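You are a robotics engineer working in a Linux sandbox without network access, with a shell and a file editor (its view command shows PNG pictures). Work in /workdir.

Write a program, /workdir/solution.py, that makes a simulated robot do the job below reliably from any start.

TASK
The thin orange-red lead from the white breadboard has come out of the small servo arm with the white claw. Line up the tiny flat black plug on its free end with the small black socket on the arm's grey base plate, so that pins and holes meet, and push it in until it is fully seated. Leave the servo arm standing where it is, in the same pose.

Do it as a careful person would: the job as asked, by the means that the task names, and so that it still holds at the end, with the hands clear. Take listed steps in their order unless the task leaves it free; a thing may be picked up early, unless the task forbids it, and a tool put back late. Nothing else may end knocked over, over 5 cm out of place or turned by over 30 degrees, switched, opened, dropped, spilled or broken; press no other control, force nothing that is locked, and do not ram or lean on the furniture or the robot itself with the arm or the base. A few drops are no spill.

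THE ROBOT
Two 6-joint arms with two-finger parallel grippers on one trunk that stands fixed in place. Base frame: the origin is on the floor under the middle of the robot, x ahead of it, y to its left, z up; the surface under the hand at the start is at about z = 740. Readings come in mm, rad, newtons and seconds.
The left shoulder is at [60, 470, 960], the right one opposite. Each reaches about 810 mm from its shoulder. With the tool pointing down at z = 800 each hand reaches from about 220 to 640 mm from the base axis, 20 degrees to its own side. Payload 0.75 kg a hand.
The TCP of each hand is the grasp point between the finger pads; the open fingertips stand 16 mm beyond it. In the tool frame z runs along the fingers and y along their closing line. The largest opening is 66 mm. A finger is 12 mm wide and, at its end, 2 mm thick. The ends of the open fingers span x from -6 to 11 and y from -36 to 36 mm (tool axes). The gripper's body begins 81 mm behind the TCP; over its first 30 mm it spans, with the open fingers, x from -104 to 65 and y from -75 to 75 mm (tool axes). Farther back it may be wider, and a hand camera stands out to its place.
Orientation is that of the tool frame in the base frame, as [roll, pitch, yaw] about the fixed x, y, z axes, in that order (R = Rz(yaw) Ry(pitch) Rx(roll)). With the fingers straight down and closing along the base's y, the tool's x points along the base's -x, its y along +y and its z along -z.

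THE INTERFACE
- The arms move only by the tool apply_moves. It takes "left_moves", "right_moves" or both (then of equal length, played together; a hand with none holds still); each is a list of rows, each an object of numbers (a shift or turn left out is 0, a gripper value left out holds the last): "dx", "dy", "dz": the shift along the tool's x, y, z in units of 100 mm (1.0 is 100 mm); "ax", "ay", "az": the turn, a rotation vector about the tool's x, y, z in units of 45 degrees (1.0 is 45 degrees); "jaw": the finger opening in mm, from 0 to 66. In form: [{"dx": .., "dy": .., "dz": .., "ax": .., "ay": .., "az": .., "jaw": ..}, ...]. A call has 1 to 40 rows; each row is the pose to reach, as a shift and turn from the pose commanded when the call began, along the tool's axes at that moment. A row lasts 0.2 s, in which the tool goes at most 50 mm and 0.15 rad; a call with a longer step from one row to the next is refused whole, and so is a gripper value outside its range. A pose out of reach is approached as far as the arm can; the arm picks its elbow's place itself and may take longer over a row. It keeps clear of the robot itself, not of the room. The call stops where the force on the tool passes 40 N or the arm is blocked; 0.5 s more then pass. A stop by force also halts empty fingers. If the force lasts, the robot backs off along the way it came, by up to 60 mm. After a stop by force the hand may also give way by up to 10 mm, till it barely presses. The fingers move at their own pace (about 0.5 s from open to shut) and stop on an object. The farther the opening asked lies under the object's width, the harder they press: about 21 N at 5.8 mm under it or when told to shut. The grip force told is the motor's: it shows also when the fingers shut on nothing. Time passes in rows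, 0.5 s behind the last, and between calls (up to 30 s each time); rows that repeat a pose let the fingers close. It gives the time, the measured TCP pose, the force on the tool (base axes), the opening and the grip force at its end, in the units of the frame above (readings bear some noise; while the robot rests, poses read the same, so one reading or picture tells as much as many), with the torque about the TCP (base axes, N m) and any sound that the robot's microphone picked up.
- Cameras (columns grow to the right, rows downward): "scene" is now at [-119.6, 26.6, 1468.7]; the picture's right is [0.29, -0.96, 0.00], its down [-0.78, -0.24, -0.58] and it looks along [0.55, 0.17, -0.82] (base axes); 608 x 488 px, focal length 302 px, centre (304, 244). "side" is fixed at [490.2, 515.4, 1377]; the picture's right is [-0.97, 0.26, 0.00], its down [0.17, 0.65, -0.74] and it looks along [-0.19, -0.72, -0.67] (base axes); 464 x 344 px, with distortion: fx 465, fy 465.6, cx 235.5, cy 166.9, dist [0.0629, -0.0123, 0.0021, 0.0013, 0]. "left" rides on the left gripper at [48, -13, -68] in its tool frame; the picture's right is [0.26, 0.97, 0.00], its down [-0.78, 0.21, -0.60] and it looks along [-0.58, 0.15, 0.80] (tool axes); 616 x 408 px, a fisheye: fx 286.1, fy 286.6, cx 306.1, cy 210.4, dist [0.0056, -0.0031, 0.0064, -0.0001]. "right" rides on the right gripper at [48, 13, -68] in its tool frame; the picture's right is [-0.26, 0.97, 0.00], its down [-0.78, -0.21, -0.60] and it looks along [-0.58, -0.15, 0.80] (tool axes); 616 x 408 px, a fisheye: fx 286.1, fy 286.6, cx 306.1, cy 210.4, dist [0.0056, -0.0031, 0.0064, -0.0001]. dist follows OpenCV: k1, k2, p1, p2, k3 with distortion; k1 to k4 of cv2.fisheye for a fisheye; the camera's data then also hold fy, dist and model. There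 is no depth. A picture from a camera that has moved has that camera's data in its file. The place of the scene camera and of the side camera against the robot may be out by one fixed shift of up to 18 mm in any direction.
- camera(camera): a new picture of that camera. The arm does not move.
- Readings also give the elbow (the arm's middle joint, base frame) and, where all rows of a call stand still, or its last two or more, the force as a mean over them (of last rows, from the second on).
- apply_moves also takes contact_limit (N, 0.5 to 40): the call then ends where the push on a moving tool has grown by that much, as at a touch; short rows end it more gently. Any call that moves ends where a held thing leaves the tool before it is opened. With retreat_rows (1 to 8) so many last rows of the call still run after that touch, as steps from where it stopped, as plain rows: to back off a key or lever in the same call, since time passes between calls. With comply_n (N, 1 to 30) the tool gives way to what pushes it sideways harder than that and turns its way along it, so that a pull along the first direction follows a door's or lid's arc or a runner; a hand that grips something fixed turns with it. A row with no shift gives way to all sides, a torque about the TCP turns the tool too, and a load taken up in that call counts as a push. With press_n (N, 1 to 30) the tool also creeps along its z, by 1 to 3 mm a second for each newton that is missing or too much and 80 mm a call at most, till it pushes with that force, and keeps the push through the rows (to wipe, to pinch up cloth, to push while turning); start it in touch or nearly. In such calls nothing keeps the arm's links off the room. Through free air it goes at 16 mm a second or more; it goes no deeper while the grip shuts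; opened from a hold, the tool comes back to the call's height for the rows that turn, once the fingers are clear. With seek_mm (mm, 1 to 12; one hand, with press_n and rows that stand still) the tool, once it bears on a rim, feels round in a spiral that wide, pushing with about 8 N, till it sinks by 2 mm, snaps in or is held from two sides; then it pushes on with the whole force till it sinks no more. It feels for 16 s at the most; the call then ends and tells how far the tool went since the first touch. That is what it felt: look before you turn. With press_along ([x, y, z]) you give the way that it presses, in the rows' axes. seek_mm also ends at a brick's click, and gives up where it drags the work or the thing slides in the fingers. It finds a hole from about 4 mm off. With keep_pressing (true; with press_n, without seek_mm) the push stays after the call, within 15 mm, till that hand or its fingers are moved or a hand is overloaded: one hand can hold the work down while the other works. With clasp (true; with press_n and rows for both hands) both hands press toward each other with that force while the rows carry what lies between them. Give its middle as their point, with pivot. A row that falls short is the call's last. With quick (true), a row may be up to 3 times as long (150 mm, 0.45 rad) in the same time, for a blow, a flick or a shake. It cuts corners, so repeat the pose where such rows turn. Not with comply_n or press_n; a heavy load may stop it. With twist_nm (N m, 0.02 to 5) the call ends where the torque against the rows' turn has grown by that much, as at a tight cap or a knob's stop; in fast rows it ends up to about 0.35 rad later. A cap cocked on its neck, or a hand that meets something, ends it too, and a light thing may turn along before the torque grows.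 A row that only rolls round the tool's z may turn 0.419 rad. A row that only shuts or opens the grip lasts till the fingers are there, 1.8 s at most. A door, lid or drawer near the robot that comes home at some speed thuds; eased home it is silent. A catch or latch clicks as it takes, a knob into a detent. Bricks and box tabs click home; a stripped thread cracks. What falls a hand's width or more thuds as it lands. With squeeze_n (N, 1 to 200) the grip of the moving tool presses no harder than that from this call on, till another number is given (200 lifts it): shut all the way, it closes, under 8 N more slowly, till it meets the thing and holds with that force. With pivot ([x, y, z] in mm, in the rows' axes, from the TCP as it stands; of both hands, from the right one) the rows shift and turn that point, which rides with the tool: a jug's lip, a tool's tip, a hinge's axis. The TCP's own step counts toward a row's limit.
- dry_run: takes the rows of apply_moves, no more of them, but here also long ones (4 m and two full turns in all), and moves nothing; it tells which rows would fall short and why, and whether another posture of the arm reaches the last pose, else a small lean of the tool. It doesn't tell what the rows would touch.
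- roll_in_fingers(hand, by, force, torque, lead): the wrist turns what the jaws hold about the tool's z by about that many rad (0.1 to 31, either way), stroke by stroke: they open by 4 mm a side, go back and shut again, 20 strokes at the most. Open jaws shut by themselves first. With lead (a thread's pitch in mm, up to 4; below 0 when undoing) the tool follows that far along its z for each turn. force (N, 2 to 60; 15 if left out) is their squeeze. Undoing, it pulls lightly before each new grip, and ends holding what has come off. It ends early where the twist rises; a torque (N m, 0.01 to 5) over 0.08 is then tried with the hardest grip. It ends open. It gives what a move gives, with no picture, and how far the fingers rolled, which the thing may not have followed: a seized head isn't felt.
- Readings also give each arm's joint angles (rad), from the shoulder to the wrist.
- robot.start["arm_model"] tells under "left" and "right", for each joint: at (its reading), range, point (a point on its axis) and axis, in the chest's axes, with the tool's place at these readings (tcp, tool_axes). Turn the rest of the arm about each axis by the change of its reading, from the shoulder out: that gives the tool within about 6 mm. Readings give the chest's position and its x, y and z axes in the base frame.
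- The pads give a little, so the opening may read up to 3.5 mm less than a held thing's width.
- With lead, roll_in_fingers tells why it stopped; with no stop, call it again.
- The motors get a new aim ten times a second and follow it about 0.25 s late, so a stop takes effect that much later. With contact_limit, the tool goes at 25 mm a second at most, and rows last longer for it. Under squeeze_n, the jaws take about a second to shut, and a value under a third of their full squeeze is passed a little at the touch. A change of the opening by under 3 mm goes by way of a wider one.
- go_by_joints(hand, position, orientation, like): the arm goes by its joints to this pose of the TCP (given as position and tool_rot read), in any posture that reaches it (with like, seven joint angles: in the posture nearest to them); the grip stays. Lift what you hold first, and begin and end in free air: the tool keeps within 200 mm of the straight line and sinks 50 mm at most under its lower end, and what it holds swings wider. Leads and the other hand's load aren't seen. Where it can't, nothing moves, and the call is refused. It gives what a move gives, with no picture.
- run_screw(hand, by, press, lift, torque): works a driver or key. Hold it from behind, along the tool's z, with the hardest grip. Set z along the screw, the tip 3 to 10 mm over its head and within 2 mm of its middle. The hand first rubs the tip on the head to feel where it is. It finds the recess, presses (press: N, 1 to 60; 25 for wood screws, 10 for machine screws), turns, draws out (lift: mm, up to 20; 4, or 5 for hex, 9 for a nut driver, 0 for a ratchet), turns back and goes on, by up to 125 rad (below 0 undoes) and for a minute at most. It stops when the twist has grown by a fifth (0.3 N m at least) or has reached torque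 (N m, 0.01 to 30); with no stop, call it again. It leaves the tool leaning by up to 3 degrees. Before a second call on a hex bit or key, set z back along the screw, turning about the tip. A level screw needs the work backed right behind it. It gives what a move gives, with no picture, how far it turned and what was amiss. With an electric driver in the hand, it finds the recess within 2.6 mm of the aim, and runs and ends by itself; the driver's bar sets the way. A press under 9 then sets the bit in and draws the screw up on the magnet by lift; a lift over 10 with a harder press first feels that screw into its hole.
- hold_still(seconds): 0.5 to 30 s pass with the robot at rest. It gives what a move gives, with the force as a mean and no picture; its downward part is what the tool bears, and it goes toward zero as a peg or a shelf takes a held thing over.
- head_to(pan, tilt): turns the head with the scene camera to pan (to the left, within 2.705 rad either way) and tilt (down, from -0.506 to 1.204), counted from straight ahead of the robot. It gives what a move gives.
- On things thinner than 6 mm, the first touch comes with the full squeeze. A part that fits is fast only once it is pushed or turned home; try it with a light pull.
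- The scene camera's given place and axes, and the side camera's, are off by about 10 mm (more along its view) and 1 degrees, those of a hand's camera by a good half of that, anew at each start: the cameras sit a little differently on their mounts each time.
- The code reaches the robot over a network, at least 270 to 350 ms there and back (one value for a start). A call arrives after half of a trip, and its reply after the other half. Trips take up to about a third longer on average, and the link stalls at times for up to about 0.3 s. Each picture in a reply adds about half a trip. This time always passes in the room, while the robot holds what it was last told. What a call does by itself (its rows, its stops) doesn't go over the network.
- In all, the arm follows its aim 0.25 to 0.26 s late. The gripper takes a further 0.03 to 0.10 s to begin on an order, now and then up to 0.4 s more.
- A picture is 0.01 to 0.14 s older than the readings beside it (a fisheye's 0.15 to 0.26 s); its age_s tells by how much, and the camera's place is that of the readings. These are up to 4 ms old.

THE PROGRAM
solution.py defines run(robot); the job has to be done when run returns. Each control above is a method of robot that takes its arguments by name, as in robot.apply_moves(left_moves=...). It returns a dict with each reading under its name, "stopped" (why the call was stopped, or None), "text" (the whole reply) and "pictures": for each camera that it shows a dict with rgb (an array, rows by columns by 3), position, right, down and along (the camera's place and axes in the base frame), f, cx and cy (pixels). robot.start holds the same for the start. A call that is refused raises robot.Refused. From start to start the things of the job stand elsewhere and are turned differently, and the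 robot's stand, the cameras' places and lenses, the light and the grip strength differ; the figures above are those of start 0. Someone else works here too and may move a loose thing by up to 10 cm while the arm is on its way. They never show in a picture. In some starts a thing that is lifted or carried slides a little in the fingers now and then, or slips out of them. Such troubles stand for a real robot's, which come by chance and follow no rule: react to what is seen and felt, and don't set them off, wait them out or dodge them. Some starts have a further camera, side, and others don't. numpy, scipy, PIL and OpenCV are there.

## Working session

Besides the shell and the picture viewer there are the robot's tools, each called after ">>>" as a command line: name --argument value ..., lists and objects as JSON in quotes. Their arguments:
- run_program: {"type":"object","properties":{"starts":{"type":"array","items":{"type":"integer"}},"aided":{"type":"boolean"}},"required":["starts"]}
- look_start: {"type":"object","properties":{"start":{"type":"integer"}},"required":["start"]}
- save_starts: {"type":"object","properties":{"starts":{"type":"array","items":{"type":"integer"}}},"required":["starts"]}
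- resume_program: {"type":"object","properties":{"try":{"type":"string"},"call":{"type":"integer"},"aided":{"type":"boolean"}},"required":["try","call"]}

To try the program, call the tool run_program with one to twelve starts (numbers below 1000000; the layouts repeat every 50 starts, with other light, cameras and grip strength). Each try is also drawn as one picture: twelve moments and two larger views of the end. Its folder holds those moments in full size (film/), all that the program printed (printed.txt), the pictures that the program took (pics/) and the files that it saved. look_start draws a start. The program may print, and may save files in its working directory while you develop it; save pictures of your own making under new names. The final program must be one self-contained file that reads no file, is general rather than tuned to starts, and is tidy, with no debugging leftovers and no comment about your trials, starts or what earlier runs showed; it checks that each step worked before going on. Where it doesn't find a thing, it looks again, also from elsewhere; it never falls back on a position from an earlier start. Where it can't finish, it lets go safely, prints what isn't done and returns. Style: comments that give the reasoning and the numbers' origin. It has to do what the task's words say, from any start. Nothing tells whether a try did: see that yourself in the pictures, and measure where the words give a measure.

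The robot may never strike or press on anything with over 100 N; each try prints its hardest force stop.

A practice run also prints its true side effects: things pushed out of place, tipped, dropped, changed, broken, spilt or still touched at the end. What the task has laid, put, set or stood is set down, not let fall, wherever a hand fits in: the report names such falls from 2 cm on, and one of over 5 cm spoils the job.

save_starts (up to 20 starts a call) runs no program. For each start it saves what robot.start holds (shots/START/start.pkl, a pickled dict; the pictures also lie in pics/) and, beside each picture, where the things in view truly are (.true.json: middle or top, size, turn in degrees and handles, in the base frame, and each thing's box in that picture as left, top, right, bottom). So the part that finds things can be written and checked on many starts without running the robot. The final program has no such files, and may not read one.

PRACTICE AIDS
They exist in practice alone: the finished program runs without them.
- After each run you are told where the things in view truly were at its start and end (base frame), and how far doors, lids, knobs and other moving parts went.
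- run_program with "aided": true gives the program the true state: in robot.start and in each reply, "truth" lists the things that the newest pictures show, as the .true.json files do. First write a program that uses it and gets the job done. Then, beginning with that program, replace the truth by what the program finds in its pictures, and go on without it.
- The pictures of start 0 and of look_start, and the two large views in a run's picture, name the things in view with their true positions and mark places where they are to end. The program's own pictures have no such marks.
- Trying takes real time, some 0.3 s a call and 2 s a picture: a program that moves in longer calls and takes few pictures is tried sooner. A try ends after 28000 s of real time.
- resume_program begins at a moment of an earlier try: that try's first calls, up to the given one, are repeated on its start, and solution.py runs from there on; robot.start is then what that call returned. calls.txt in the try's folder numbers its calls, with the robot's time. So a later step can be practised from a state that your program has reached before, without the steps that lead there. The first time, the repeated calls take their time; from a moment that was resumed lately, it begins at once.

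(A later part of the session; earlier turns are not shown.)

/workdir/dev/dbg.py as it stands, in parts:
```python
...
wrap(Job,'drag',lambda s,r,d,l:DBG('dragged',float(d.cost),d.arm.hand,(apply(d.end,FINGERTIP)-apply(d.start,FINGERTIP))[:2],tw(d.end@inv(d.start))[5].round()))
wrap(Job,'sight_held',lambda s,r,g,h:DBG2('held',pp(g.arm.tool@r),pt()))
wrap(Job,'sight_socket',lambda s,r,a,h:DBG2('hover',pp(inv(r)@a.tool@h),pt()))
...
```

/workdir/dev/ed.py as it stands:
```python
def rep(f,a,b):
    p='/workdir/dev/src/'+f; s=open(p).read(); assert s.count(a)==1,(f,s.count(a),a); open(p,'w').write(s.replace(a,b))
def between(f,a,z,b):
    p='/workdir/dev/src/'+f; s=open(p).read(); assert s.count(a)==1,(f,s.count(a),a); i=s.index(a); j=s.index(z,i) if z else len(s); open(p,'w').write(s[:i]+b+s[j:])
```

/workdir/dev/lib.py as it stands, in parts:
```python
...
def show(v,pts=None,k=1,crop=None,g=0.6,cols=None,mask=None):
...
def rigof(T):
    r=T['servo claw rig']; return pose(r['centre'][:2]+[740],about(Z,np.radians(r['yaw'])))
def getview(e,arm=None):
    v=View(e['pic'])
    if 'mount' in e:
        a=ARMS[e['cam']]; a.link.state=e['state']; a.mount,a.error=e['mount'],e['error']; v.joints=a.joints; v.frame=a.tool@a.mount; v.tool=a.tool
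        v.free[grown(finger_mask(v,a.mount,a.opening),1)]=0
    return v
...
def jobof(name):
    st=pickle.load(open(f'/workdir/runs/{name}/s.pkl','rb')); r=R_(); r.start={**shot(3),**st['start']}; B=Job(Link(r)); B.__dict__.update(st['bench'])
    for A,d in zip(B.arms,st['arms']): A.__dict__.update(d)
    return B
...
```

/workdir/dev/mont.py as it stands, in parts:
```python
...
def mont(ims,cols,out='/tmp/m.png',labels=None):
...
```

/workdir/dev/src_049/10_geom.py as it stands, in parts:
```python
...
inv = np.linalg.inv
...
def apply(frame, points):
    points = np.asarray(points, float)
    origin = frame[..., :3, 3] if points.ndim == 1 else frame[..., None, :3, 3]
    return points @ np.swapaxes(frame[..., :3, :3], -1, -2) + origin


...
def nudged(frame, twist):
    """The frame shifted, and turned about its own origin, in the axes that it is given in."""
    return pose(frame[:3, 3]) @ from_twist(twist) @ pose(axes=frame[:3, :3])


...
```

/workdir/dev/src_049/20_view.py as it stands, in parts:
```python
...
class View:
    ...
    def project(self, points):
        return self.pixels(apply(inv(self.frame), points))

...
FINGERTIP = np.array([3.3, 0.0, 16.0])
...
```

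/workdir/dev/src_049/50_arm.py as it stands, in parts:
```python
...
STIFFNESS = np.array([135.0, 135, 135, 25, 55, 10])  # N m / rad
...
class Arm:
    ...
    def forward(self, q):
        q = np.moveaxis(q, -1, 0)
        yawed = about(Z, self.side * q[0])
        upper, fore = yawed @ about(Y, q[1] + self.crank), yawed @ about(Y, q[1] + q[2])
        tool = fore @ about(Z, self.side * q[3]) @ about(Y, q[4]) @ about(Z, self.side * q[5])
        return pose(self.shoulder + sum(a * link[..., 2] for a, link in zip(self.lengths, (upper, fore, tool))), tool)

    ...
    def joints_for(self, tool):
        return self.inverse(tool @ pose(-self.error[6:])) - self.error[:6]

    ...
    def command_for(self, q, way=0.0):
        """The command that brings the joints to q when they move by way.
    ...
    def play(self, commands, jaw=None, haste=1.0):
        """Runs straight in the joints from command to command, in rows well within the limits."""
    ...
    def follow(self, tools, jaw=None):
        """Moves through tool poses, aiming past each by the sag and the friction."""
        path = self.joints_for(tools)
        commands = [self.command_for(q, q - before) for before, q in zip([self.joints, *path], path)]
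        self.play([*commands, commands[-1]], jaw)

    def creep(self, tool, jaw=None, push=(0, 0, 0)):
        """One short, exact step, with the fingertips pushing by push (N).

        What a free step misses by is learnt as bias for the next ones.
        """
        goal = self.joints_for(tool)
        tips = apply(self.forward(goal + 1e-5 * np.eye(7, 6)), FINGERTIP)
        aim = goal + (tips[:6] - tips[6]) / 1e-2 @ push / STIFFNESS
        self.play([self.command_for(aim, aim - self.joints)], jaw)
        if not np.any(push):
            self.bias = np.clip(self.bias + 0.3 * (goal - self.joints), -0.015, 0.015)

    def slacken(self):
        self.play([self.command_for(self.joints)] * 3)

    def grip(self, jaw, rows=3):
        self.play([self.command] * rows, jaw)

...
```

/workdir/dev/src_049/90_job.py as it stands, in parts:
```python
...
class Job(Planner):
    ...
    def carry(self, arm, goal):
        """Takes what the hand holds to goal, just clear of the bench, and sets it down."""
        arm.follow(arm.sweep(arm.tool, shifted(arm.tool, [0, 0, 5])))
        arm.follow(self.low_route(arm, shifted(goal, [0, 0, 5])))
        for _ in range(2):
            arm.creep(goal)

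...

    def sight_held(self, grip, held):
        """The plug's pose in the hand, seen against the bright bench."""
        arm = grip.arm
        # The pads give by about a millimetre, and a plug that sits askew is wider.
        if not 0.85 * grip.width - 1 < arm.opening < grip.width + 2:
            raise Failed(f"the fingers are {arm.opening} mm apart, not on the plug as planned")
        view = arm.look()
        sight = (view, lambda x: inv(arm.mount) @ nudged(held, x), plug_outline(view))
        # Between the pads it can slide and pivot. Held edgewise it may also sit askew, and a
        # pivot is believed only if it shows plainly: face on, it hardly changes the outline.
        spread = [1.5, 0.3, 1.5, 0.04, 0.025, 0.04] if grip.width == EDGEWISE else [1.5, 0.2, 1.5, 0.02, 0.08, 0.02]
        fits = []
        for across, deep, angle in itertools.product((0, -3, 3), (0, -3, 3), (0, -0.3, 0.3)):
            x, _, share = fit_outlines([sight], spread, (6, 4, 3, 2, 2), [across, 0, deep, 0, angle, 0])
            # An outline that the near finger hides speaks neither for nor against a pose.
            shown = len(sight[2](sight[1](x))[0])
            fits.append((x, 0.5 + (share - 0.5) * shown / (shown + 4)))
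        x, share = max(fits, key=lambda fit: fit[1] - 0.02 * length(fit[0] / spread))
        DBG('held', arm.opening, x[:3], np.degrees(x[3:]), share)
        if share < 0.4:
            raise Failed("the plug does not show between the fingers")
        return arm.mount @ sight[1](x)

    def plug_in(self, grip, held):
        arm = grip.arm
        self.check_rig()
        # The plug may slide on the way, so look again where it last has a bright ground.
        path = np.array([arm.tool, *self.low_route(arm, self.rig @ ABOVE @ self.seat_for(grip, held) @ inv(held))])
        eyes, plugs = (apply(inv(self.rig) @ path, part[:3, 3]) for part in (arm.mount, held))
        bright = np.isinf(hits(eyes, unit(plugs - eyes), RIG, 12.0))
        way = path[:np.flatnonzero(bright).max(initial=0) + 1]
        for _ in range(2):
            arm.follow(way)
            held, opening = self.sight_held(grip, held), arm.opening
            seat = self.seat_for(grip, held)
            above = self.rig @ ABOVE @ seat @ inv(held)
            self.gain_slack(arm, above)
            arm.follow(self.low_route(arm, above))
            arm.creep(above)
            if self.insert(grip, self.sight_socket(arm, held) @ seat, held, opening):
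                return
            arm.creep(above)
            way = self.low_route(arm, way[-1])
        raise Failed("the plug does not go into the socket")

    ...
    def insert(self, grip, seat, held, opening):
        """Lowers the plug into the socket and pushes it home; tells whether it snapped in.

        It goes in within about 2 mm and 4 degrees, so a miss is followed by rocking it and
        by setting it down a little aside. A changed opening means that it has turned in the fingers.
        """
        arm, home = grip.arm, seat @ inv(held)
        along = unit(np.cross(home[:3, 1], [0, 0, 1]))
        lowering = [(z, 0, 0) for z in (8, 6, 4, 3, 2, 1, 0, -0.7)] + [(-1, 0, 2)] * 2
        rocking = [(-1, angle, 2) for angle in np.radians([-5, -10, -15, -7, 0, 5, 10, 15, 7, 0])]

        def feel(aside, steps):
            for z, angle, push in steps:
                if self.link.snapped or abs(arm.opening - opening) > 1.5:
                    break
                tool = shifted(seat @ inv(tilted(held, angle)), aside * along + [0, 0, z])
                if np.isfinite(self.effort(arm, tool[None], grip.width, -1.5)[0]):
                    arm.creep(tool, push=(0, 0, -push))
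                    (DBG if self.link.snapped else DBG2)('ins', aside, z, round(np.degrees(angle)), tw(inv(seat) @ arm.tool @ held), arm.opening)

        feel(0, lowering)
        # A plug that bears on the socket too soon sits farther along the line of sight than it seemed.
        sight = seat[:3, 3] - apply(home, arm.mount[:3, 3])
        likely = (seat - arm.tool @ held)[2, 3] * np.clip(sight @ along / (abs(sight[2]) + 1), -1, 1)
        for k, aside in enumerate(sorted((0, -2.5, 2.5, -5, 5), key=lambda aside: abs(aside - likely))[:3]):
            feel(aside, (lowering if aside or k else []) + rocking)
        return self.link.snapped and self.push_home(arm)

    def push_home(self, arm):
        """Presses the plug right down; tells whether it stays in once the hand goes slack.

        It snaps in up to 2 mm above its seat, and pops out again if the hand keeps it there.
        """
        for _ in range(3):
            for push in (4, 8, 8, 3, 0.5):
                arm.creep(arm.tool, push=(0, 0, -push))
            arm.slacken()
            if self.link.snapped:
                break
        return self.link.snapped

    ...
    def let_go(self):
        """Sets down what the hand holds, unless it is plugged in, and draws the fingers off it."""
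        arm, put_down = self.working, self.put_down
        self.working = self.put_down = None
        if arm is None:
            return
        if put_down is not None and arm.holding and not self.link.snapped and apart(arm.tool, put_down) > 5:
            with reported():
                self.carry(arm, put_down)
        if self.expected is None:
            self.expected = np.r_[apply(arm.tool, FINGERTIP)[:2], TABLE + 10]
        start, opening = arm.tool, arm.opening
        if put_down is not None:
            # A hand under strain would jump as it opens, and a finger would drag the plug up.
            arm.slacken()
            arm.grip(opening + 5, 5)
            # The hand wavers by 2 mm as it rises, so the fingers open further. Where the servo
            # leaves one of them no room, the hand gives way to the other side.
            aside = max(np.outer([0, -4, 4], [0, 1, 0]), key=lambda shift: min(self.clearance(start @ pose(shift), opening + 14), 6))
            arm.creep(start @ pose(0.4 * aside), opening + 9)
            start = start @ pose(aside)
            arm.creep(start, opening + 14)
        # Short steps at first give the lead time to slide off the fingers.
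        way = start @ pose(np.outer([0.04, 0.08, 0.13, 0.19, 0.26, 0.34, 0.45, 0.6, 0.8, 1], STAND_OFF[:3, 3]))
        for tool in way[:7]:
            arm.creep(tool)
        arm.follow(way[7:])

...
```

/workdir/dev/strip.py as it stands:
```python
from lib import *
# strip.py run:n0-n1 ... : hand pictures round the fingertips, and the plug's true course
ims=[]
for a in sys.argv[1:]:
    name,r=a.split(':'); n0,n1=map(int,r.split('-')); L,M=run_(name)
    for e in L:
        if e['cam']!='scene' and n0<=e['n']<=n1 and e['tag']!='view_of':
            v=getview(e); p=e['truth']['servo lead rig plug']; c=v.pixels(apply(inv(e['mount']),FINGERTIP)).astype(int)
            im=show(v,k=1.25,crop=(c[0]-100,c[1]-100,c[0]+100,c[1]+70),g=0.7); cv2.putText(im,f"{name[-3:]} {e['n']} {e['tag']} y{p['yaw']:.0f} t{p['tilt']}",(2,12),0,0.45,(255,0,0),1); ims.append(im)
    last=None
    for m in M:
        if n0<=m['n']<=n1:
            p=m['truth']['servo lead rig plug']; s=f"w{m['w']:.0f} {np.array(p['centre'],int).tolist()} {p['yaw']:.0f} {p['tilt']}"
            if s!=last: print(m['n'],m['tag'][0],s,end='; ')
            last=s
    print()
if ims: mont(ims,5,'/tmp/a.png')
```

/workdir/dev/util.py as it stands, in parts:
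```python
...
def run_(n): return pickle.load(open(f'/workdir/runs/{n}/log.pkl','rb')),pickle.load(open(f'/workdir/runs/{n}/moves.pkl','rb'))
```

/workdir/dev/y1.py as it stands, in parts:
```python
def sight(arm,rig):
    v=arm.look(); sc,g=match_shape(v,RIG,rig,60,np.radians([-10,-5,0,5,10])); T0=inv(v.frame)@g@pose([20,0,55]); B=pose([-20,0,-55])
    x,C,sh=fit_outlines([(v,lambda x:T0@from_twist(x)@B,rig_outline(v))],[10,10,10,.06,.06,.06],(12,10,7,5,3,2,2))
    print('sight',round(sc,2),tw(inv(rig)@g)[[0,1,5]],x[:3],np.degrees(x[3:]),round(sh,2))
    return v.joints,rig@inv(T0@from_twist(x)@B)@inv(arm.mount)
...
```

```bash
cd /workdir/dev; python - <<'E'
from ed import *
between('50_arm.py','    def creep(','    def grip(','''    def pushing(self, q, push):
        """Where the joints have to aim for the fingertips to press down with push (N) at q."""
        heights = apply(self.forward(q + 1e-5 * np.eye(7, 6)), FINGERTIP)[:, 2] / 1000
        return q - push * (heights[:6] - heights[6]) / 1e-5 / STIFFNESS

    def creep(self, tool, jaw=None, push=0.0):
        """One short, exact step. What a free step misses by is learnt as bias for the next ones."""
        goal = self.joints_for(tool)
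        aim = self.pushing(goal, push)
        self.play([self.command_for(aim, aim - self.joints)], jaw)
        if not push:
            self.bias = np.clip(self.bias + 0.3 * (goal - self.joints), -0.015, 0.015)

    def ease_off(self):
        """Leaves a push that friction alone holds, so the hand neither lifts now nor jumps as it opens."""
        self.play([self.command_for(self.pushing(self.joints, 3.0))] * 3)

''')
rep('90_job.py','arm.creep(tool, push=(0, 0, -push))','arm.creep(tool, push=push)')
rep('90_job.py','''            for push in (4, 8, 8, 3, 0.5):
                arm.creep(arm.tool, push=(0, 0, -push))
            arm.slacken()
''','''            for push in (4, 8, 8, 3):
                arm.creep(arm.tool, push=push)
            arm.ease_off()
''')
rep('90_job.py','once the hand goes slack','once the hand eases off')
rep('90_job.py','''            # A hand under strain would jump as it opens, and a finger would drag the plug up.
            arm.slacken()
''','')
rep('90_job.py','''        likely = (seat - arm.tool @ held)[2, 3] * np.clip(sight @ along / (abs(sight[2]) + 1), -1, 1)
        for k, aside in enumerate(sorted((0, -2.5, 2.5, -5, 5), key=lambda aside: abs(aside - likely))[:3]):
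            feel(aside, (lowering if aside or k else []) + rocking)
''','''        likely = (seat - arm.tool @ held)[2, 3] * np.clip(sight @ along / (abs(sight[2]) + 1), -1.5, 1.5)
        asides = sorted((0, -2.5, 2.5, -5, 5), key=lambda aside: abs(aside - likely))
        for aside in filter(None, asides):
            feel(aside, lowering[1:])
        for aside in asides[:3]:
            feel(aside, lowering[1:] + rocking)
''')
rep('90_job.py','''so a miss is followed by rocking it and
        by setting it down a little aside. A changed opening means that it has turned in the fingers.''','''so after a miss it is set down a little
        aside, and then rocked. A changed opening means that it has turned in the fingers.''')
rep('90_job.py','''    def sight_held(self, grip, held):
        """The plug's pose in the hand, seen against the bright bench."""''','''    def sight_held(self, grip, held, proof=0.0):
        """The plug's pose in the hand, seen against the bright bench.

        It stays as held says unless a share of proof of its outline fits another one.
        """''')
rep('90_job.py','        return arm.mount @ sight[1](x)\n','        return nudged(held, x) if share > proof else held\n')
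rep('90_job.py','self.sight_held(grip, held), arm.opening','self.sight_held(grip, held, proof), arm.opening')
rep('90_job.py','''        for _ in range(2):
            arm.follow(way)''','''        for proof in (0.6, 0.0):
            arm.follow(way)''')
E
sed -i 's/lambda s,r,g,h:DBG2/lambda s,r,g,*h:DBG2/' dbg.py; ./mk.sh
```

```text
1823 ../solution.py
```

>>> run_program --starts '[20,24,28,29,30,31]' --aided true

```text
start 20: the program ran to its end; ended at 184 s after 92 calls; force stops 0; side effects: none; picture: runs/050_start20/film.png
truly, at the start (base frame, mm): servo lead rig plug middle [358.0, 179.0, 746.0], turned -106.0 degrees; servo claw rig middle [423.0, -28.0, 765.0], turned 26.0 degrees; claw turntable middle [425.0, -31.0, 815.0], turned to -0.0 degrees (shut -75.0, open 75.0); claw boom middle [469.0, -16.0, 826.0], turned to -0.0 degrees (shut -25.0, open 50.0); claw wrist middle [516.0, 10.0, 815.0], turned to 0.0 degrees (shut -75.0, open 75.0); pan knob middle [474.0, 319.0, 769.0], turned to 0.0 degrees (shut -150.0, open 150.0); roll knob middle [494.0, 294.0, 769.0], turned to -0.0 degrees (shut -150.0, open 150.0); tilt knob middle [513.0, 269.0, 769.0], turned to -50.0 degrees (shut -150.0, open 150.0); crocodile clip middle [550.0, 362.0, 800.0], turned -142.0 degrees; claw wire middle [566.0, 344.0, 798.0]; claw thumb middle [539.0, 50.0, 828.0], turned to 17.5 degrees (shut 0.0, open 35.0); claw finger middle [557.0, 14.0, 828.0], turned to 17.5 degrees (shut 0.0, open 35.0); roll wire middle [553.0, 366.0, 793.0]; pan wire middle [555.0, 365.0, 794.0]; knob board middle [522.0, 287.0, 760.0], turned -52.0 degrees; tilt wire middle [599.0, 330.0, 801.0]
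truly, at the end (base frame, mm): servo lead rig plug middle [367.0, -32.0, 762.0], turned 19.0 degrees; servo claw rig middle [423.0, -28.0, 765.0], turned 26.0 degrees; crocodile clip middle [533.0, 336.0, 800.0], turned -156.0 degrees; pan knob middle [449.0, 313.0, 769.0], turned to 0.0 degrees (shut -150.0, open 150.0); pan wire middle [539.0, 338.0, 794.0]; stripboard middle [475.0, -595.0, 748.0], turned -84.0 degrees; claw wire middle [544.0, 315.0, 798.0]; roll knob middle [462.0, 284.0, 769.0], turned to 0.0 degrees (shut -150.0, open 150.0); tilt knob middle [475.0, 255.0, 769.0], turned to -50.0 degrees (shut -150.0, open 150.0); knob board middle [488.0, 271.0, 760.0], turned -66.0 degrees; weight disc middle [598.0, 363.0, 768.0], turned -102.0 degrees; pliers middle [557.0, -615.0, 748.0], turned -94.0 degrees; breadboard middle [617.0, 323.0, 806.0], turned -156.0 degrees; claw knob middle [487.0, 226.0, 769.0], turned to -0.0 degrees (shut -150.0, open 150.0); crocodile clip middle [570.0, 249.0, 793.0], turned -156.0 degrees; fibreboard base plate middle [632.0, 451.0, 742.0], turned -113.0 degrees
truly, parts that move: claw turntable turns from -75 (shut) to 75 (open) degrees: -0 at the start, -0 to -0 on the way, 0 at the end; claw boom turns from -25 (shut) to 50 (open) degrees: -0 at the start, -0.2 to -0 on the way, -0.2 at the end; claw wrist turns from -75 (shut) to 75 (open) degrees: 0 at the start, 0 to 0.1 on the way, 0.1 at the end; pan knob turns from -150 (shut) to 150 (open) degrees: 0 at the start, 0 to 0 on the way, 0 at the end; roll knob turns from -150 (shut) to 150 (open) degrees: -0 at the start, -0 to -0 on the way, 0 at the end; tilt knob turns from -150 (shut) to 150 (open) degrees: -50 at the start, -50 to -50 on the way, -50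 at the end; claw thumb turns from 0 (shut) to 35 (open) degrees: 17.5 at the start, 17.5 to 17.5 on the way, 17.5 at the end; claw finger turns from 0 (shut) to 35 (open) degrees: 17.5 at the start, 17.5 to 17.5 on the way, 17.5 at the end
stored s.pkl 31
[41] [358.3 181.6 745.9] yaw -105 tilt 1 46 grip 1.3 left w12 lean 45 open 20
slack 11.39
  [71] ['heard: snap']
ins 0 2 0 [ 0.4  0.8  0.5  0.4  0.  -0. ] 11.4
END 92 183.5 TRUE [367.0, -32.0, 762.0] inrig [-52.1  21.   22. ] yaw 19.0 tilt 0

start 24: the program ran to its end; ended at 853 s after 325 calls; force stops 0; side effects: none; picture: runs/050_start24/film.png
truly, at the start (base frame, mm): servo lead rig plug middle [456.0, 176.0, 746.0], turned 36.0 degrees; servo claw rig middle [432.0, -114.0, 765.0], turned -159.0 degrees; claw finger middle [295.0, -145.0, 828.0], turned to 17.5 degrees (shut 0.0, open 35.0); claw boom middle [385.0, -122.0, 826.0], turned to -0.0 degrees (shut -25.0, open 50.0); claw thumb middle [309.0, -182.0, 828.0], turned to 17.5 degrees (shut 0.0, open 35.0); claw wrist middle [336.0, -144.0, 815.0], turned to 0.0 degrees (shut -75.0, open 75.0); claw turntable middle [431.0, -111.0, 815.0], turned to -0.0 degrees (shut -75.0, open 75.0); roll knob middle [494.0, 294.0, 769.0], turned to -0.0 degrees (shut -150.0, open 150.0); tilt knob middle [513.0, 269.0, 769.0], turned to -50.0 degrees (shut -150.0, open 150.0); pan knob middle [474.0, 319.0, 769.0], turned to 0.0 degrees (shut -150.0, open 150.0); claw knob middle [533.0, 244.0, 769.0], turned to 0.0 degrees (shut -150.0, open 150.0); knob board middle [522.0, 287.0, 760.0], turned -52.0 degrees; servo lead middle [585.0, 226.0, 758.0]; claw wire middle [566.0, 344.0, 798.0]; crocodile clip middle [609.0, 288.0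, 793.0], turned -142.0 degrees; pan wire middle [555.0, 365.0, 794.0]
truly, at the end (base frame, mm): servo lead rig plug middle [389.0, 97.0, 747.0], turned 129.0 degrees; servo claw rig middle [432.0, -114.0, 765.0], turned -159.0 degrees; pan knob middle [474.0, 319.0, 769.0], turned to 0.0 degrees (shut -150.0, open 150.0); stripboard middle [475.0, -595.0, 748.0], turned -84.0 degrees; tilt knob middle [513.0, 269.0, 769.0], turned to -50.0 degrees (shut -150.0, open 150.0); weight disc middle [599.0, 363.0, 768.0], turned -102.0 degrees; pliers middle [557.0, -616.0, 748.0], turned -94.0 degrees; knob board middle [522.0, 287.0, 760.0], turned -52.0 degrees; breadboard middle [634.0, 371.0, 806.0], turned -142.0 degrees; claw thumb middle [309.0, -182.0, 828.0], turned to 17.5 degrees (shut 0.0, open 35.0); fibreboard base plate middle [632.0, 450.0, 742.0], turned -113.0 degrees; claw knob middle [533.0, 244.0, 769.0], turned to 0.0 degrees (shut -150.0, open 150.0); claw finger middle [295.0, -145.0, 828.0], turned to 17.5 degrees (shut 0.0, open 35.0); claw wrist middle [336.0, -144.0, 815.0], turned to 0.0 degrees (shut -75.0, open 75.0); claw boom middle [385.0, -122.0, 826.0], turned to -0.0 degrees (shut -25.0, open 50.0); test cube middle [650.0, -335.0, 748.0], turned -78.0 degrees
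truly, parts that move: claw finger turns from 0 (shut) to 35 (open) degrees: 17.5 at the start, 17.5 to 17.5 on the way, 17.5 at the end; claw boom turns from -25 (shut) to 50 (open) degrees: -0 at the start, -0 to -0 on the way, -0 at the end; claw thumb turns from 0 (shut) to 35 (open) degrees: 17.5 at the start, 17.5 to 17.5 on the way, 17.5 at the end; claw wrist turns from -75 (shut) to 75 (open) degrees: 0 at the start, 0 to 0 on the way, 0 at the end; claw turntable turns from -75 (shut) to 75 (open) degrees: -0 at the start, -0 to -0 on the way, -0 at the end; roll knob turns from -150 (shut) to 150 (open) degrees: -0 at the start, -0 to -0 on the way, -0 at the end; tilt knob turns from -150 (shut) to 150 (open) degrees: -50 at the start, -50 to -50 on the way, -50 at the end; pan knob turns from -150 (shut) to 150 (open) degrees: 0 at the start, 0 to 0 on the way, 0 at the end
stored s.pkl 33
[43] [459.4 172.4 746.6] yaw 36 tilt 1 46 grip none
aim [0. 0. 0.] 1.02
lead 1.3 1.0
dragged 5.47 left [ -12.4 -137.3] 50.0
[87] [418.9 -13.9 768.7] yaw 87 tilt 19 46 grip none
aim [-2.  1. -0.] 1.03
lead 0.0 0.0
[104] the lead has not come along @drag<new<attempt<run
[127] [423.7  47.7 746.8] yaw 91 tilt 69 46 grip 7.3 right w3 lean 25 open 19
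aim [ 1. -1.  0.] 1.01
lead 1.4 1.0
dragged 4.05 left [58.8 -1. ] -0.0
[164] [495.8  55.  747.8] yaw 62 tilt 67 46 grip 4.9 right w3 lean 39 open 27
[186] held like this, the plug cannot be brought to the socket @seat_for<plug_in<attempt<run
[211] [500.3  59.8 747.1] yaw 51 tilt 57 46 grip 5.5 right w3 lean 47 open 17
[218] the plug is not where it was seen @pick<attempt<run<run
[235] [499.7  59.7 747.4] yaw 50 tilt 57 46 grip 6.3 right w3 lean 48 open 17
[242] the plug is not where it was seen @pick<attempt<run<run
[259] [500.2  59.9 747. ] yaw 50 tilt 59 46 grip 7.6 right w3 lean 45 open 17
aim [0. 0. 0.] 1.0
lead 1.2 1.0
dragged 4.55 left [-54.1 -21.6] 25.0
[295] [433.4  39.7 746.4] yaw 83 tilt 70 46 grip 8.9 right w3 lean 25 open 27
aim [-0.  1. -0.] 1.01
lead 0.6 1.0
dragged 4.39 left [-48.7  51.2] 25.0
Not done: the plug is not in its socket.
END 325 853.0 TRUE [389.0, 97.0, 747.0] inrig [ -35.5 -212.4    7. ] yaw 129.0 tilt 71

start 28: the program ran to its end; ended at 313 s after 135 calls; force stops 0; side effects: none; picture: runs/050_start28/film.png
truly, at the start (base frame, mm): servo lead rig plug middle [453.0, 119.0, 746.0], turned -88.0 degrees; servo claw rig middle [411.0, -69.0, 765.0], turned 113.0 degrees; claw turntable middle [414.0, -68.0, 815.0], turned to -0.0 degrees (shut -75.0, open 75.0); claw boom middle [402.0, -23.0, 826.0], turned to -0.0 degrees (shut -25.0, open 50.0); claw finger middle [375.0, 66.0, 828.0], turned to 17.5 degrees (shut 0.0, open 35.0); claw thumb middle [339.0, 51.0, 828.0], turned to 17.5 degrees (shut 0.0, open 35.0); claw wrist middle [378.0, 26.0, 815.0], turned to 0.0 degrees (shut -75.0, open 75.0); roll knob middle [494.0, 244.0, 769.0], turned to -0.0 degrees (shut -150.0, open 150.0); tilt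 knob middle [513.0, 219.0, 769.0], turned to -50.0 degrees (shut -150.0, open 150.0); claw knob middle [533.0, 194.0, 769.0], turned to 0.0 degrees (shut -150.0, open 150.0); knob board middle [522.0, 237.0, 760.0], turned -52.0 degrees; crocodile clip middle [550.0, 312.0, 800.0], turned -142.0 degrees; claw wire middle [566.0, 294.0, 798.0]; roll wire middle [553.0, 316.0, 793.0]; pan wire middle [555.0, 315.0, 794.0]; crocodile clip middle [609.0, 238.0, 793.0], turned -142.0 degrees
truly, at the end (base frame, mm): servo lead rig plug middle [412.0, -125.0, 762.0], turned 107.0 degrees; servo claw rig middle [411.0, -69.0, 765.0], turned 113.0 degrees; stripboard middle [475.0, -645.0, 748.0], turned -84.0 degrees; crocodile clip middle [552.0, 298.0, 800.0], turned -154.0 degrees; pliers middle [557.0, -666.0, 748.0], turned -94.0 degrees; weight disc middle [599.0, 313.0, 768.0], turned -102.0 degrees; test cube middle [650.0, -385.0, 748.0], turned -78.0 degrees; fibreboard base plate middle [632.0, 400.0, 742.0], turned -113.0 degrees; knob board middle [512.0, 229.0, 760.0], turned -61.0 degrees; breadboard middle [637.0, 290.0, 806.0], turned -154.0 degrees; screw dish middle [680.0, -460.0, 753.0], turned -90.0 degrees; claw turntable middle [414.0, -68.0, 815.0], turned to -0.0 degrees (shut -75.0, open 75.0); claw finger middle [375.0, 66.0, 828.0], turned to 17.5 degrees (shut 0.0, open 35.0); pen middle [730.0, -600.0, 745.0], turned -80.0 degrees
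truly, parts that move: claw turntable turns from -75 (shut) to 75 (open) degrees: -0 at the start, -0 to -0 on the way, -0 at the end; claw boom turns from -25 (shut) to 50 (open) degrees: -0 at the start, -0.1 to -0 on the way, -0.1 at the end; claw finger turns from 0 (shut) to 35 (open) degrees: 17.5 at the start, 17.5 to 17.5 on the way, 17.5 at the end; claw thumb turns from 0 (shut) to 35 (open) degrees: 17.5 at the start, 17.5 to 17.5 on the way, 17.5 at the end; claw wrist turns from -75 (shut) to 75 (open) degrees: 0 at the start, 0 to 0 on the way, 0 at the end; roll knob turns from -150 (shut) to 150 (open) degrees: -0 at the start, -0 to -0 on the way, -0 at the end; tilt knob turns from -150 (shut) to 150 (open) degrees: -50 at the start, -50 to -50 on the way, -50 at the end; claw knob turns from -150 (shut) to 150 (open) degrees: 0 at the start, 0 to 0 on the way, 0 at the end
stored s.pkl 34
[44] [447.7 115.  745.1] yaw -91 tilt 3 46 grip none
aim [0. 0. 0.] 1.0
lead 1.2 1.0
dragged 11.46 left [  84.3 -138.6] 25.0
[81] [542.2 -19.1 745.5] yaw -30 tilt 3 46 grip 5.8 right w3 lean -25 open 17
slack 11.22
  [114] ['heard: snap']
ins 0 0 0 [-0.3  0.1  1.5  0.   0.1 -0. ] 2.2
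END 135 313.3 TRUE [412.0, -125.0, 762.0] inrig [-51.9  21.   22. ] yaw 107.0 tilt 0

start 29: the program ran to its end; ended at 187 s after 95 calls; force stops 0; side effects: none; picture: runs/050_start29/film.png
truly, at the start (base frame, mm): servo lead rig plug middle [301.0, 197.0, 746.0], turned 109.0 degrees; servo claw rig middle [319.0, 34.0, 765.0], turned -79.0 degrees; claw boom middle [319.0, -14.0, 826.0], turned to -0.0 degrees (shut -25.0, open 50.0); crocodile clip middle [550.0, 362.0, 800.0], turned -142.0 degrees; claw turntable middle [315.0, 33.0, 815.0], turned to -0.0 degrees (shut -75.0, open 75.0); roll wire middle [553.0, 366.0, 793.0]; pan wire middle [555.0, 365.0, 794.0]; claw wire middle [566.0, 344.0, 798.0]; pan knob middle [474.0, 319.0, 769.0], turned to 0.0 degrees (shut -150.0, open 150.0); claw wrist middle [332.0, -65.0, 815.0], turned to 0.0 degrees (shut -75.0, open 75.0); claw finger middle [327.0, -106.0, 828.0], turned to 17.5 degrees (shut 0.0, open 35.0); roll knob middle [494.0, 294.0, 769.0], turned to -0.0 degrees (shut -150.0, open 150.0); claw thumb middle [365.0, -98.0, 828.0], turned to 17.5 degrees (shut 0.0, open 35.0); tilt wire middle [599.0, 330.0, 801.0]; capacitor middle [625.0, 336.0, 814.0], turned -142.0 degrees; tilt knob middle [513.0, 269.0, 769.0], turned to -50.0 degrees (shut -150.0, open 150.0)
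truly, at the end (base frame, mm): servo lead rig plug middle [329.0, 89.0, 762.0], turned -79.0 degrees; servo claw rig middle [319.0, 34.0, 765.0], turned -79.0 degrees; crocodile clip middle [550.0, 362.0, 800.0], turned -142.0 degrees; stripboard middle [475.0, -595.0, 748.0], turned -84.0 degrees; pliers middle [557.0, -616.0, 748.0], turned -94.0 degrees; weight disc middle [599.0, 363.0, 768.0], turned -102.0 degrees; knob board middle [522.0, 287.0, 760.0], turned -52.0 degrees; breadboard middle [634.0, 371.0, 806.0], turned -142.0 degrees; crocodile clip middle [608.0, 288.0, 793.0], turned -142.0 degrees; servo lead middle [511.0, 228.0, 767.0]; fibreboard base plate middle [632.0, 451.0, 742.0], turned -113.0 degrees; screw dish middle [680.0, -410.0, 753.0], turned -90.0 degrees; claw finger middle [327.0, -106.0, 828.0], turned to 17.5 degrees (shut 0.0, open 35.0); claw thumb middle [365.0, -98.0, 828.0], turned to 17.5 degrees (shut 0.0, open 35.0); pen middle [730.0, -550.0, 745.0], turned -80.0 degrees; cell tester middle [495.0, -825.0, 755.0], turned -90.0 degrees
truly, parts that move: claw boom turns from -25 (shut) to 50 (open) degrees: -0 at the start, -0.1 to -0 on the way, -0.1 at the end; claw turntable turns from -75 (shut) to 75 (open) degrees: -0 at the start, -0 to -0 on the way, 0 at the end; pan knob turns from -150 (shut) to 150 (open) degrees: 0 at the start, 0 to 0 on the way, 0 at the end; claw wrist turns from -75 (shut) to 75 (open) degrees: 0 at the start, 0 to 0 on the way, 0 at the end; claw finger turns from 0 (shut) to 35 (open) degrees: 17.5 at the start, 17.5 to 17.5 on the way, 17.5 at the end; roll knob turns from -150 (shut) to 150 (open) degrees: -0 at the start, -0 to -0 on the way, -0 at the end; claw thumb turns from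 0 (shut) to 35 (open) degrees: 17.5 at the start, 17.5 to 17.5 on the way, 17.5 at the end; tilt knob turns from -150 (shut) to 150 (open) degrees: -50 at the start, -50 to -50 on the way, -50 at the end
stored s.pkl 34
[44] [303.3 197.9 745.2] yaw 109 tilt 1 31 grip 0.9 left w12 lean -17 open 20
  [75] ['heard: snap']
ins 0 -0.7 0 [-0.1 -0.2  0.3 -0.2  0.  -0.1] 11.3
END 95 186.6 TRUE [329.0, 89.0, 762.0] inrig [-52.1  20.3  22. ] yaw -79.0 tilt 0

start 30: the program ran to its end; ended at 203 s after 105 calls; force stops 0; side effects: none; picture: runs/050_start30/film.png
truly, at the start (base frame, mm): servo lead rig plug middle [518.0, -11.0, 746.0], turned -88.0 degrees; servo claw rig middle [445.0, -106.0, 765.0], turned -66.0 degrees; claw boom middle [456.0, -152.0, 826.0], turned to -0.0 degrees (shut -25.0, open 50.0); claw turntable middle [442.0, -107.0, 815.0], turned to -0.0 degrees (shut -75.0, open 75.0); claw wrist middle [480.0, -200.0, 815.0], turned to 0.0 degrees (shut -75.0, open 75.0); claw finger middle [484.0, -241.0, 828.0], turned to 17.5 degrees (shut 0.0, open 35.0); claw thumb middle [520.0, -224.0, 828.0], turned to 17.5 degrees (shut 0.0, open 35.0); knob board middle [572.0, 287.0, 760.0], turned -52.0 degrees; servo lead middle [641.0, 191.0, 757.0]; crocodile clip middle [600.0, 362.0, 800.0], turned -142.0 degrees; claw wire middle [616.0, 344.0, 798.0]; crocodile clip middle [658.0, 288.0, 793.0], turned -142.0 degrees; tilt wire middle [649.0, 330.0, 801.0]
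truly, at the end (base frame, mm): servo lead rig plug middle [443.0, -50.0, 762.0], turned -68.0 degrees; servo claw rig middle [445.0, -106.0, 765.0], turned -66.0 degrees; claw finger middle [484.0, -241.0, 828.0], turned to 17.5 degrees (shut 0.0, open 35.0); stripboard middle [525.0, -595.0, 748.0], turned -84.0 degrees; crocodile clip middle [600.0, 362.0, 800.0], turned -142.0 degrees; claw thumb middle [520.0, -224.0, 828.0], turned to 17.5 degrees (shut 0.0, open 35.0); claw wrist middle [480.0, -200.0, 815.0], turned to 0.1 degrees (shut -75.0, open 75.0); pliers middle [607.0, -615.0, 748.0], turned -94.0 degrees; claw boom middle [456.0, -152.0, 826.0], turned to -0.2 degrees (shut -25.0, open 50.0); knob board middle [572.0, 287.0, 760.0], turned -52.0 degrees; weight disc middle [648.0, 363.0, 768.0], turned -102.0 degrees; breadboard middle [684.0, 371.0, 806.0], turned -142.0 degrees; crocodile clip middle [658.0, 288.0, 793.0], turned -142.0 degrees; fibreboard base plate middle [682.0, 451.0, 742.0], turned -113.0 degrees; claw turntable middle [442.0, -107.0, 815.0], turned to 0.0 degrees (shut -75.0, open 75.0); test cube middle [700.0, -335.0, 748.0], turned -78.0 degrees
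truly, parts that move: claw boom turns from -25 (shut) to 50 (open) degrees: -0 at the start, -0.2 to -0 on the way, -0.2 at the end; claw turntable turns from -75 (shut) to 75 (open) degrees: -0 at the start, -0 to -0 on the way, 0 at the end; claw wrist turns from -75 (shut) to 75 (open) degrees: 0 at the start, 0 to 0.1 on the way, 0.1 at the end; claw finger turns from 0 (shut) to 35 (open) degrees: 17.5 at the start, 17.5 to 17.5 on the way, 17.5 at the end; claw thumb turns from 0 (shut) to 35 (open) degrees: 17.5 at the start, 17.5 to 17.5 on the way, 17.5 at the end; tilt knob turns from -150 (shut) to 150 (open) degrees: -50 at the start, -50 to -50 on the way, -50 at the end; claw knob turns from -150 (shut) to 150 (open) degrees: 0 at the start, 0 to 0 on the way, 0 at the end; pan knob turns from -150 (shut) to 150 (open) degrees: 0 at the start, 0 to 0 on the way, 0 at the end
stored s.pkl 30
[41] [517.4 -14.6 745.6] yaw -88 tilt 0 44 grip 1.9 left w12 lean 48 open 20
slack 10.3
  [84] ['heard: snap']
ins 2.5 -1 0 [ 2.5  0.4 -0.7 -0.  -0.   0.2] 11.5
END 105 202.4 TRUE [443.0, -50.0, 762.0] inrig [-52.  21.  22.] yaw -68.0 tilt 0

start 31: the program ran to its end; ended at 176 s after 92 calls; force stops 0; side effects: none; picture: runs/050_start31/film.png
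truly, at the start (base frame, mm): servo lead rig plug middle [477.0, 129.0, 746.0], turned 1.0 degrees; servo claw rig middle [481.0, -41.0, 765.0], turned -102.0 degrees; claw finger middle [432.0, -172.0, 828.0], turned to 17.5 degrees (shut 0.0, open 35.0); claw boom middle [462.0, -85.0, 826.0], turned to -0.0 degrees (shut -25.0, open 50.0); claw wrist middle [454.0, -137.0, 815.0], turned to 0.0 degrees (shut -75.0, open 75.0); claw thumb middle [471.0, -181.0, 828.0], turned to 17.5 degrees (shut 0.0, open 35.0); claw turntable middle [477.0, -40.0, 815.0], turned to -0.0 degrees (shut -75.0, open 75.0); roll knob middle [544.0, 294.0, 769.0], turned to -0.0 degrees (shut -150.0, open 150.0); tilt knob middle [563.0, 269.0, 769.0], turned to -50.0 degrees (shut -150.0, open 150.0); claw knob middle [583.0, 244.0, 769.0], turned to 0.0 degrees (shut -150.0, open 150.0); knob board middle [572.0, 287.0, 760.0], turned -52.0 degrees; crocodile clip middle [600.0, 362.0, 800.0], turned -142.0 degrees; claw wire middle [616.0, 344.0, 798.0]; servo lead middle [603.0, 248.0, 761.0]; roll wire middle [603.0, 366.0, 793.0]; pan wire middle [605.0, 365.0, 794.0]
truly, at the end (base frame, mm): servo lead rig plug middle [513.0, 5.0, 762.0], turned -92.0 degrees; servo claw rig middle [481.0, -41.0, 765.0], turned -102.0 degrees; stripboard middle [525.0, -595.0, 748.0], turned -84.0 degrees; crocodile clip middle [600.0, 362.0, 800.0], turned -142.0 degrees; roll knob middle [544.0, 294.0, 769.0], turned to -0.0 degrees (shut -150.0, open 150.0); claw finger middle [432.0, -172.0, 828.0], turned to 17.5 degrees (shut 0.0, open 35.0); claw thumb middle [471.0, -181.0, 828.0], turned to 17.5 degrees (shut 0.0, open 35.0); tilt knob middle [563.0, 269.0, 769.0], turned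 to -50.0 degrees (shut -150.0, open 150.0); pliers middle [607.0, -615.0, 748.0], turned -94.0 degrees; knob board middle [572.0, 287.0, 760.0], turned -52.0 degrees; weight disc middle [648.0, 363.0, 768.0], turned -102.0 degrees; breadboard middle [684.0, 371.0, 806.0], turned -142.0 degrees; claw knob middle [583.0, 244.0, 769.0], turned to 0.0 degrees (shut -150.0, open 150.0); claw wrist middle [454.0, -137.0, 815.0], turned to 0.0 degrees (shut -75.0, open 75.0); crocodile clip middle [658.0, 288.0, 793.0], turned -142.0 degrees; fibreboard base plate middle [682.0, 451.0, 742.0], turned -113.0 degrees
truly, parts that move: claw finger turns from 0 (shut) to 35 (open) degrees: 17.5 at the start, 17.5 to 17.5 on the way, 17.5 at the end; claw boom turns from -25 (shut) to 50 (open) degrees: -0 at the start, -0.1 to -0 on the way, -0.1 at the end; claw wrist turns from -75 (shut) to 75 (open) degrees: 0 at the start, 0 to 0 on the way, 0 at the end; claw thumb turns from 0 (shut) to 35 (open) degrees: 17.5 at the start, 17.5 to 17.5 on the way, 17.5 at the end; claw turntable turns from -75 (shut) to 75 (open) degrees: -0 at the start, -0 to -0 on the way, 0 at the end; roll knob turns from -150 (shut) to 150 (open) degrees: -0 at the start, -0 to -0 on the way, -0 at the end; tilt knob turns from -150 (shut) to 150 (open) degrees: -50 at the start, -50 to -50 on the way, -50 at the end; claw knob turns from -150 (shut) to 150 (open) degrees: 0 at the start, 0 to 0 on the way, 0 at the end
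stored s.pkl 29
[39] [472.5 125.6 746.8] yaw 2 tilt 4 46 grip 1.6 left w12 lean 48 open 28
  [71] ['heard: snap']
ins 0 -1 0 [ 0.6 -0.1 -1.2 -0.  -0.3  0.3] 11.5
END 92 175.4 TRUE [513.0, 5.0, 762.0] inrig [-51.6  21.7  22. ] yaw -92.0 tilt 0
```

```bash
cd /workdir/dev; python strip.py 050_start24:50-70 050_start24:96-104 050_start24:172-190 | cut -c1-1200; grep -E "^(17[0-9]|18[0-9]|21[0-9]|24[0-9]) " ../runs/050_start24/detail.txt | sed -E 's/ +/ /g' | cut -c1-170; cat > t_v.py <<'E'
from lib import *
# t_v.py run n... : pictures round the plug's true place
L,M=run_(sys.argv[1]); B=jobof(sys.argv[1]); ims=[]
for e in L:
    if str(e['n']) in sys.argv[2:] and e['cam']!='scene':
        v=getview(e); p=e['truth']['servo lead rig plug']; c=v.project(apply(B.rig@inv(rigof(e['truth'])),p['centre']))
        im=show(v,k=1.5,crop=(c[0]-90,c[1]-75,c[0]+90,c[1]+65),g=0.7); cv2.putText(im,f"{e['n']} {e['tag']} y{p['yaw']:.0f} t{p['tilt']} z{p['centre'][2]:.0f}",(2,12),0,0.45,(255,0,0),1); ims.append(im)
mont(ims,5,'/tmp/a.png')
E
python t_v.py 050_start24 41 43 83 85 87 123 125 127 162 164 172 174 185 211 218
```

```text
50 c w16 [456, 176, 746] 36 0; 55 g w1 [454, 178, 747] 44 6; 56 f w1 [446, 178, 746] 51 9; 59 f w1 [418, -11, 793] -123 131; 60 c w1 [418, -13, 790] -124 131; 61 c w1 [418, -12, 789] -124 130; 63 g w7 [420, -9, 770] -90 158; 64 c w11 [420, -10, 769] -91 162; 65 c w16 [419, -13, 768] -92 167; 66 c w16 [418, -11, 769] -92 164; 67 c w16 [417, -10, 769] -93 162; 
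96 c w15 [420, -10, 770] -96 161; 97 c w15 [421, -11, 769] -97 161; 98 c w16 [421, -11, 769] -97 162; 99 g w0 [427, -3, 771] -87 152; 100 f w0 [425, -1, 771] -88 150; 101 f w0 [420, 51, 747] 142 70; 
172 c w27 [494, 58, 747] 117 72; 174 c w27 [495, 59, 747] 121 75; 175 c w27 [495, 59, 747] 118 72; 176 c w27 [493, 59, 747] 131 83; 177 c w27 [494, 60, 746] 133 88; 178 c w27 [496, 61, 746] 134 90; 179 c w27 [496, 62, 746] 134 90; 180 g w2 [497, 65, 748] 99 73; 181 f w2 [485, 54, 752] 97 71; 185 f w2 [509, -104, 779] -165 13; 187 f w2 [510, -105, 784] -166 13; 189 f w2 [500, 59, 748] 95 71; 190 c w2 [500, 60, 748] 95 71; 
171 approach [ 0.42 -1.32 0.5 ] [ 0.15 -3.71 1.19] 0.9777777777777777
173 approach [-0.03 -0.66 -0.24] [-0.03 -4.75 2.19] 0.9821428571428571
182 held 2.3 [2.37 0.48 3.88] [ -1.85 -13.2 0.82] 0.9197138314785374
182 held [485.4 50.8 753.3] yaw 57 tilt 69 TRUE [484.0, 54.0, 752.0] inrig [-108.8 -138.2 12. ] yaw 97.0 tilt 71
183 moved 0.0 389
183 seat 4.660305037693914 [ 0.02 0.31 -0.01 -3. 0. -6. ]
186 held 2.2 [ 0.06 -0.11 -0.41] [ 0.64 -1.64 0.56] 0.9142857142857144
186 held [ 509.8 -108.7 781.6] yaw -166 tilt 12 TRUE [509.0, -104.0, 779.0] inrig [-75.5 18.3 39. ] yaw -165.0 tilt 13
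211 arch -9.109295977988063 [500.3 59.8 747.1] yaw 51 tilt 57 TRUE [498.0, 64.0, 747.0] inrig [-125.4 -142.5 7. ] yaw 106.0 tilt 72
215 moved 0.0 389
216 approach [ 1.09 -0.82 -0.45] [ 2.98 -5.91 3.12] 0.7627118644067796
218 approach [-1.11 -1.42 0.23] [ 3.33 -0.27 -1.7 ] 0.4230769230769231
240 approach [ 0.38 -1.16 0.06] [ 4.3 -6.67 2.76] 0.9565217391304348
242 approach [ 1.04 -0.64 -0.09] [ 6.11 -5.6 5.23] 0.49056603773584906
```

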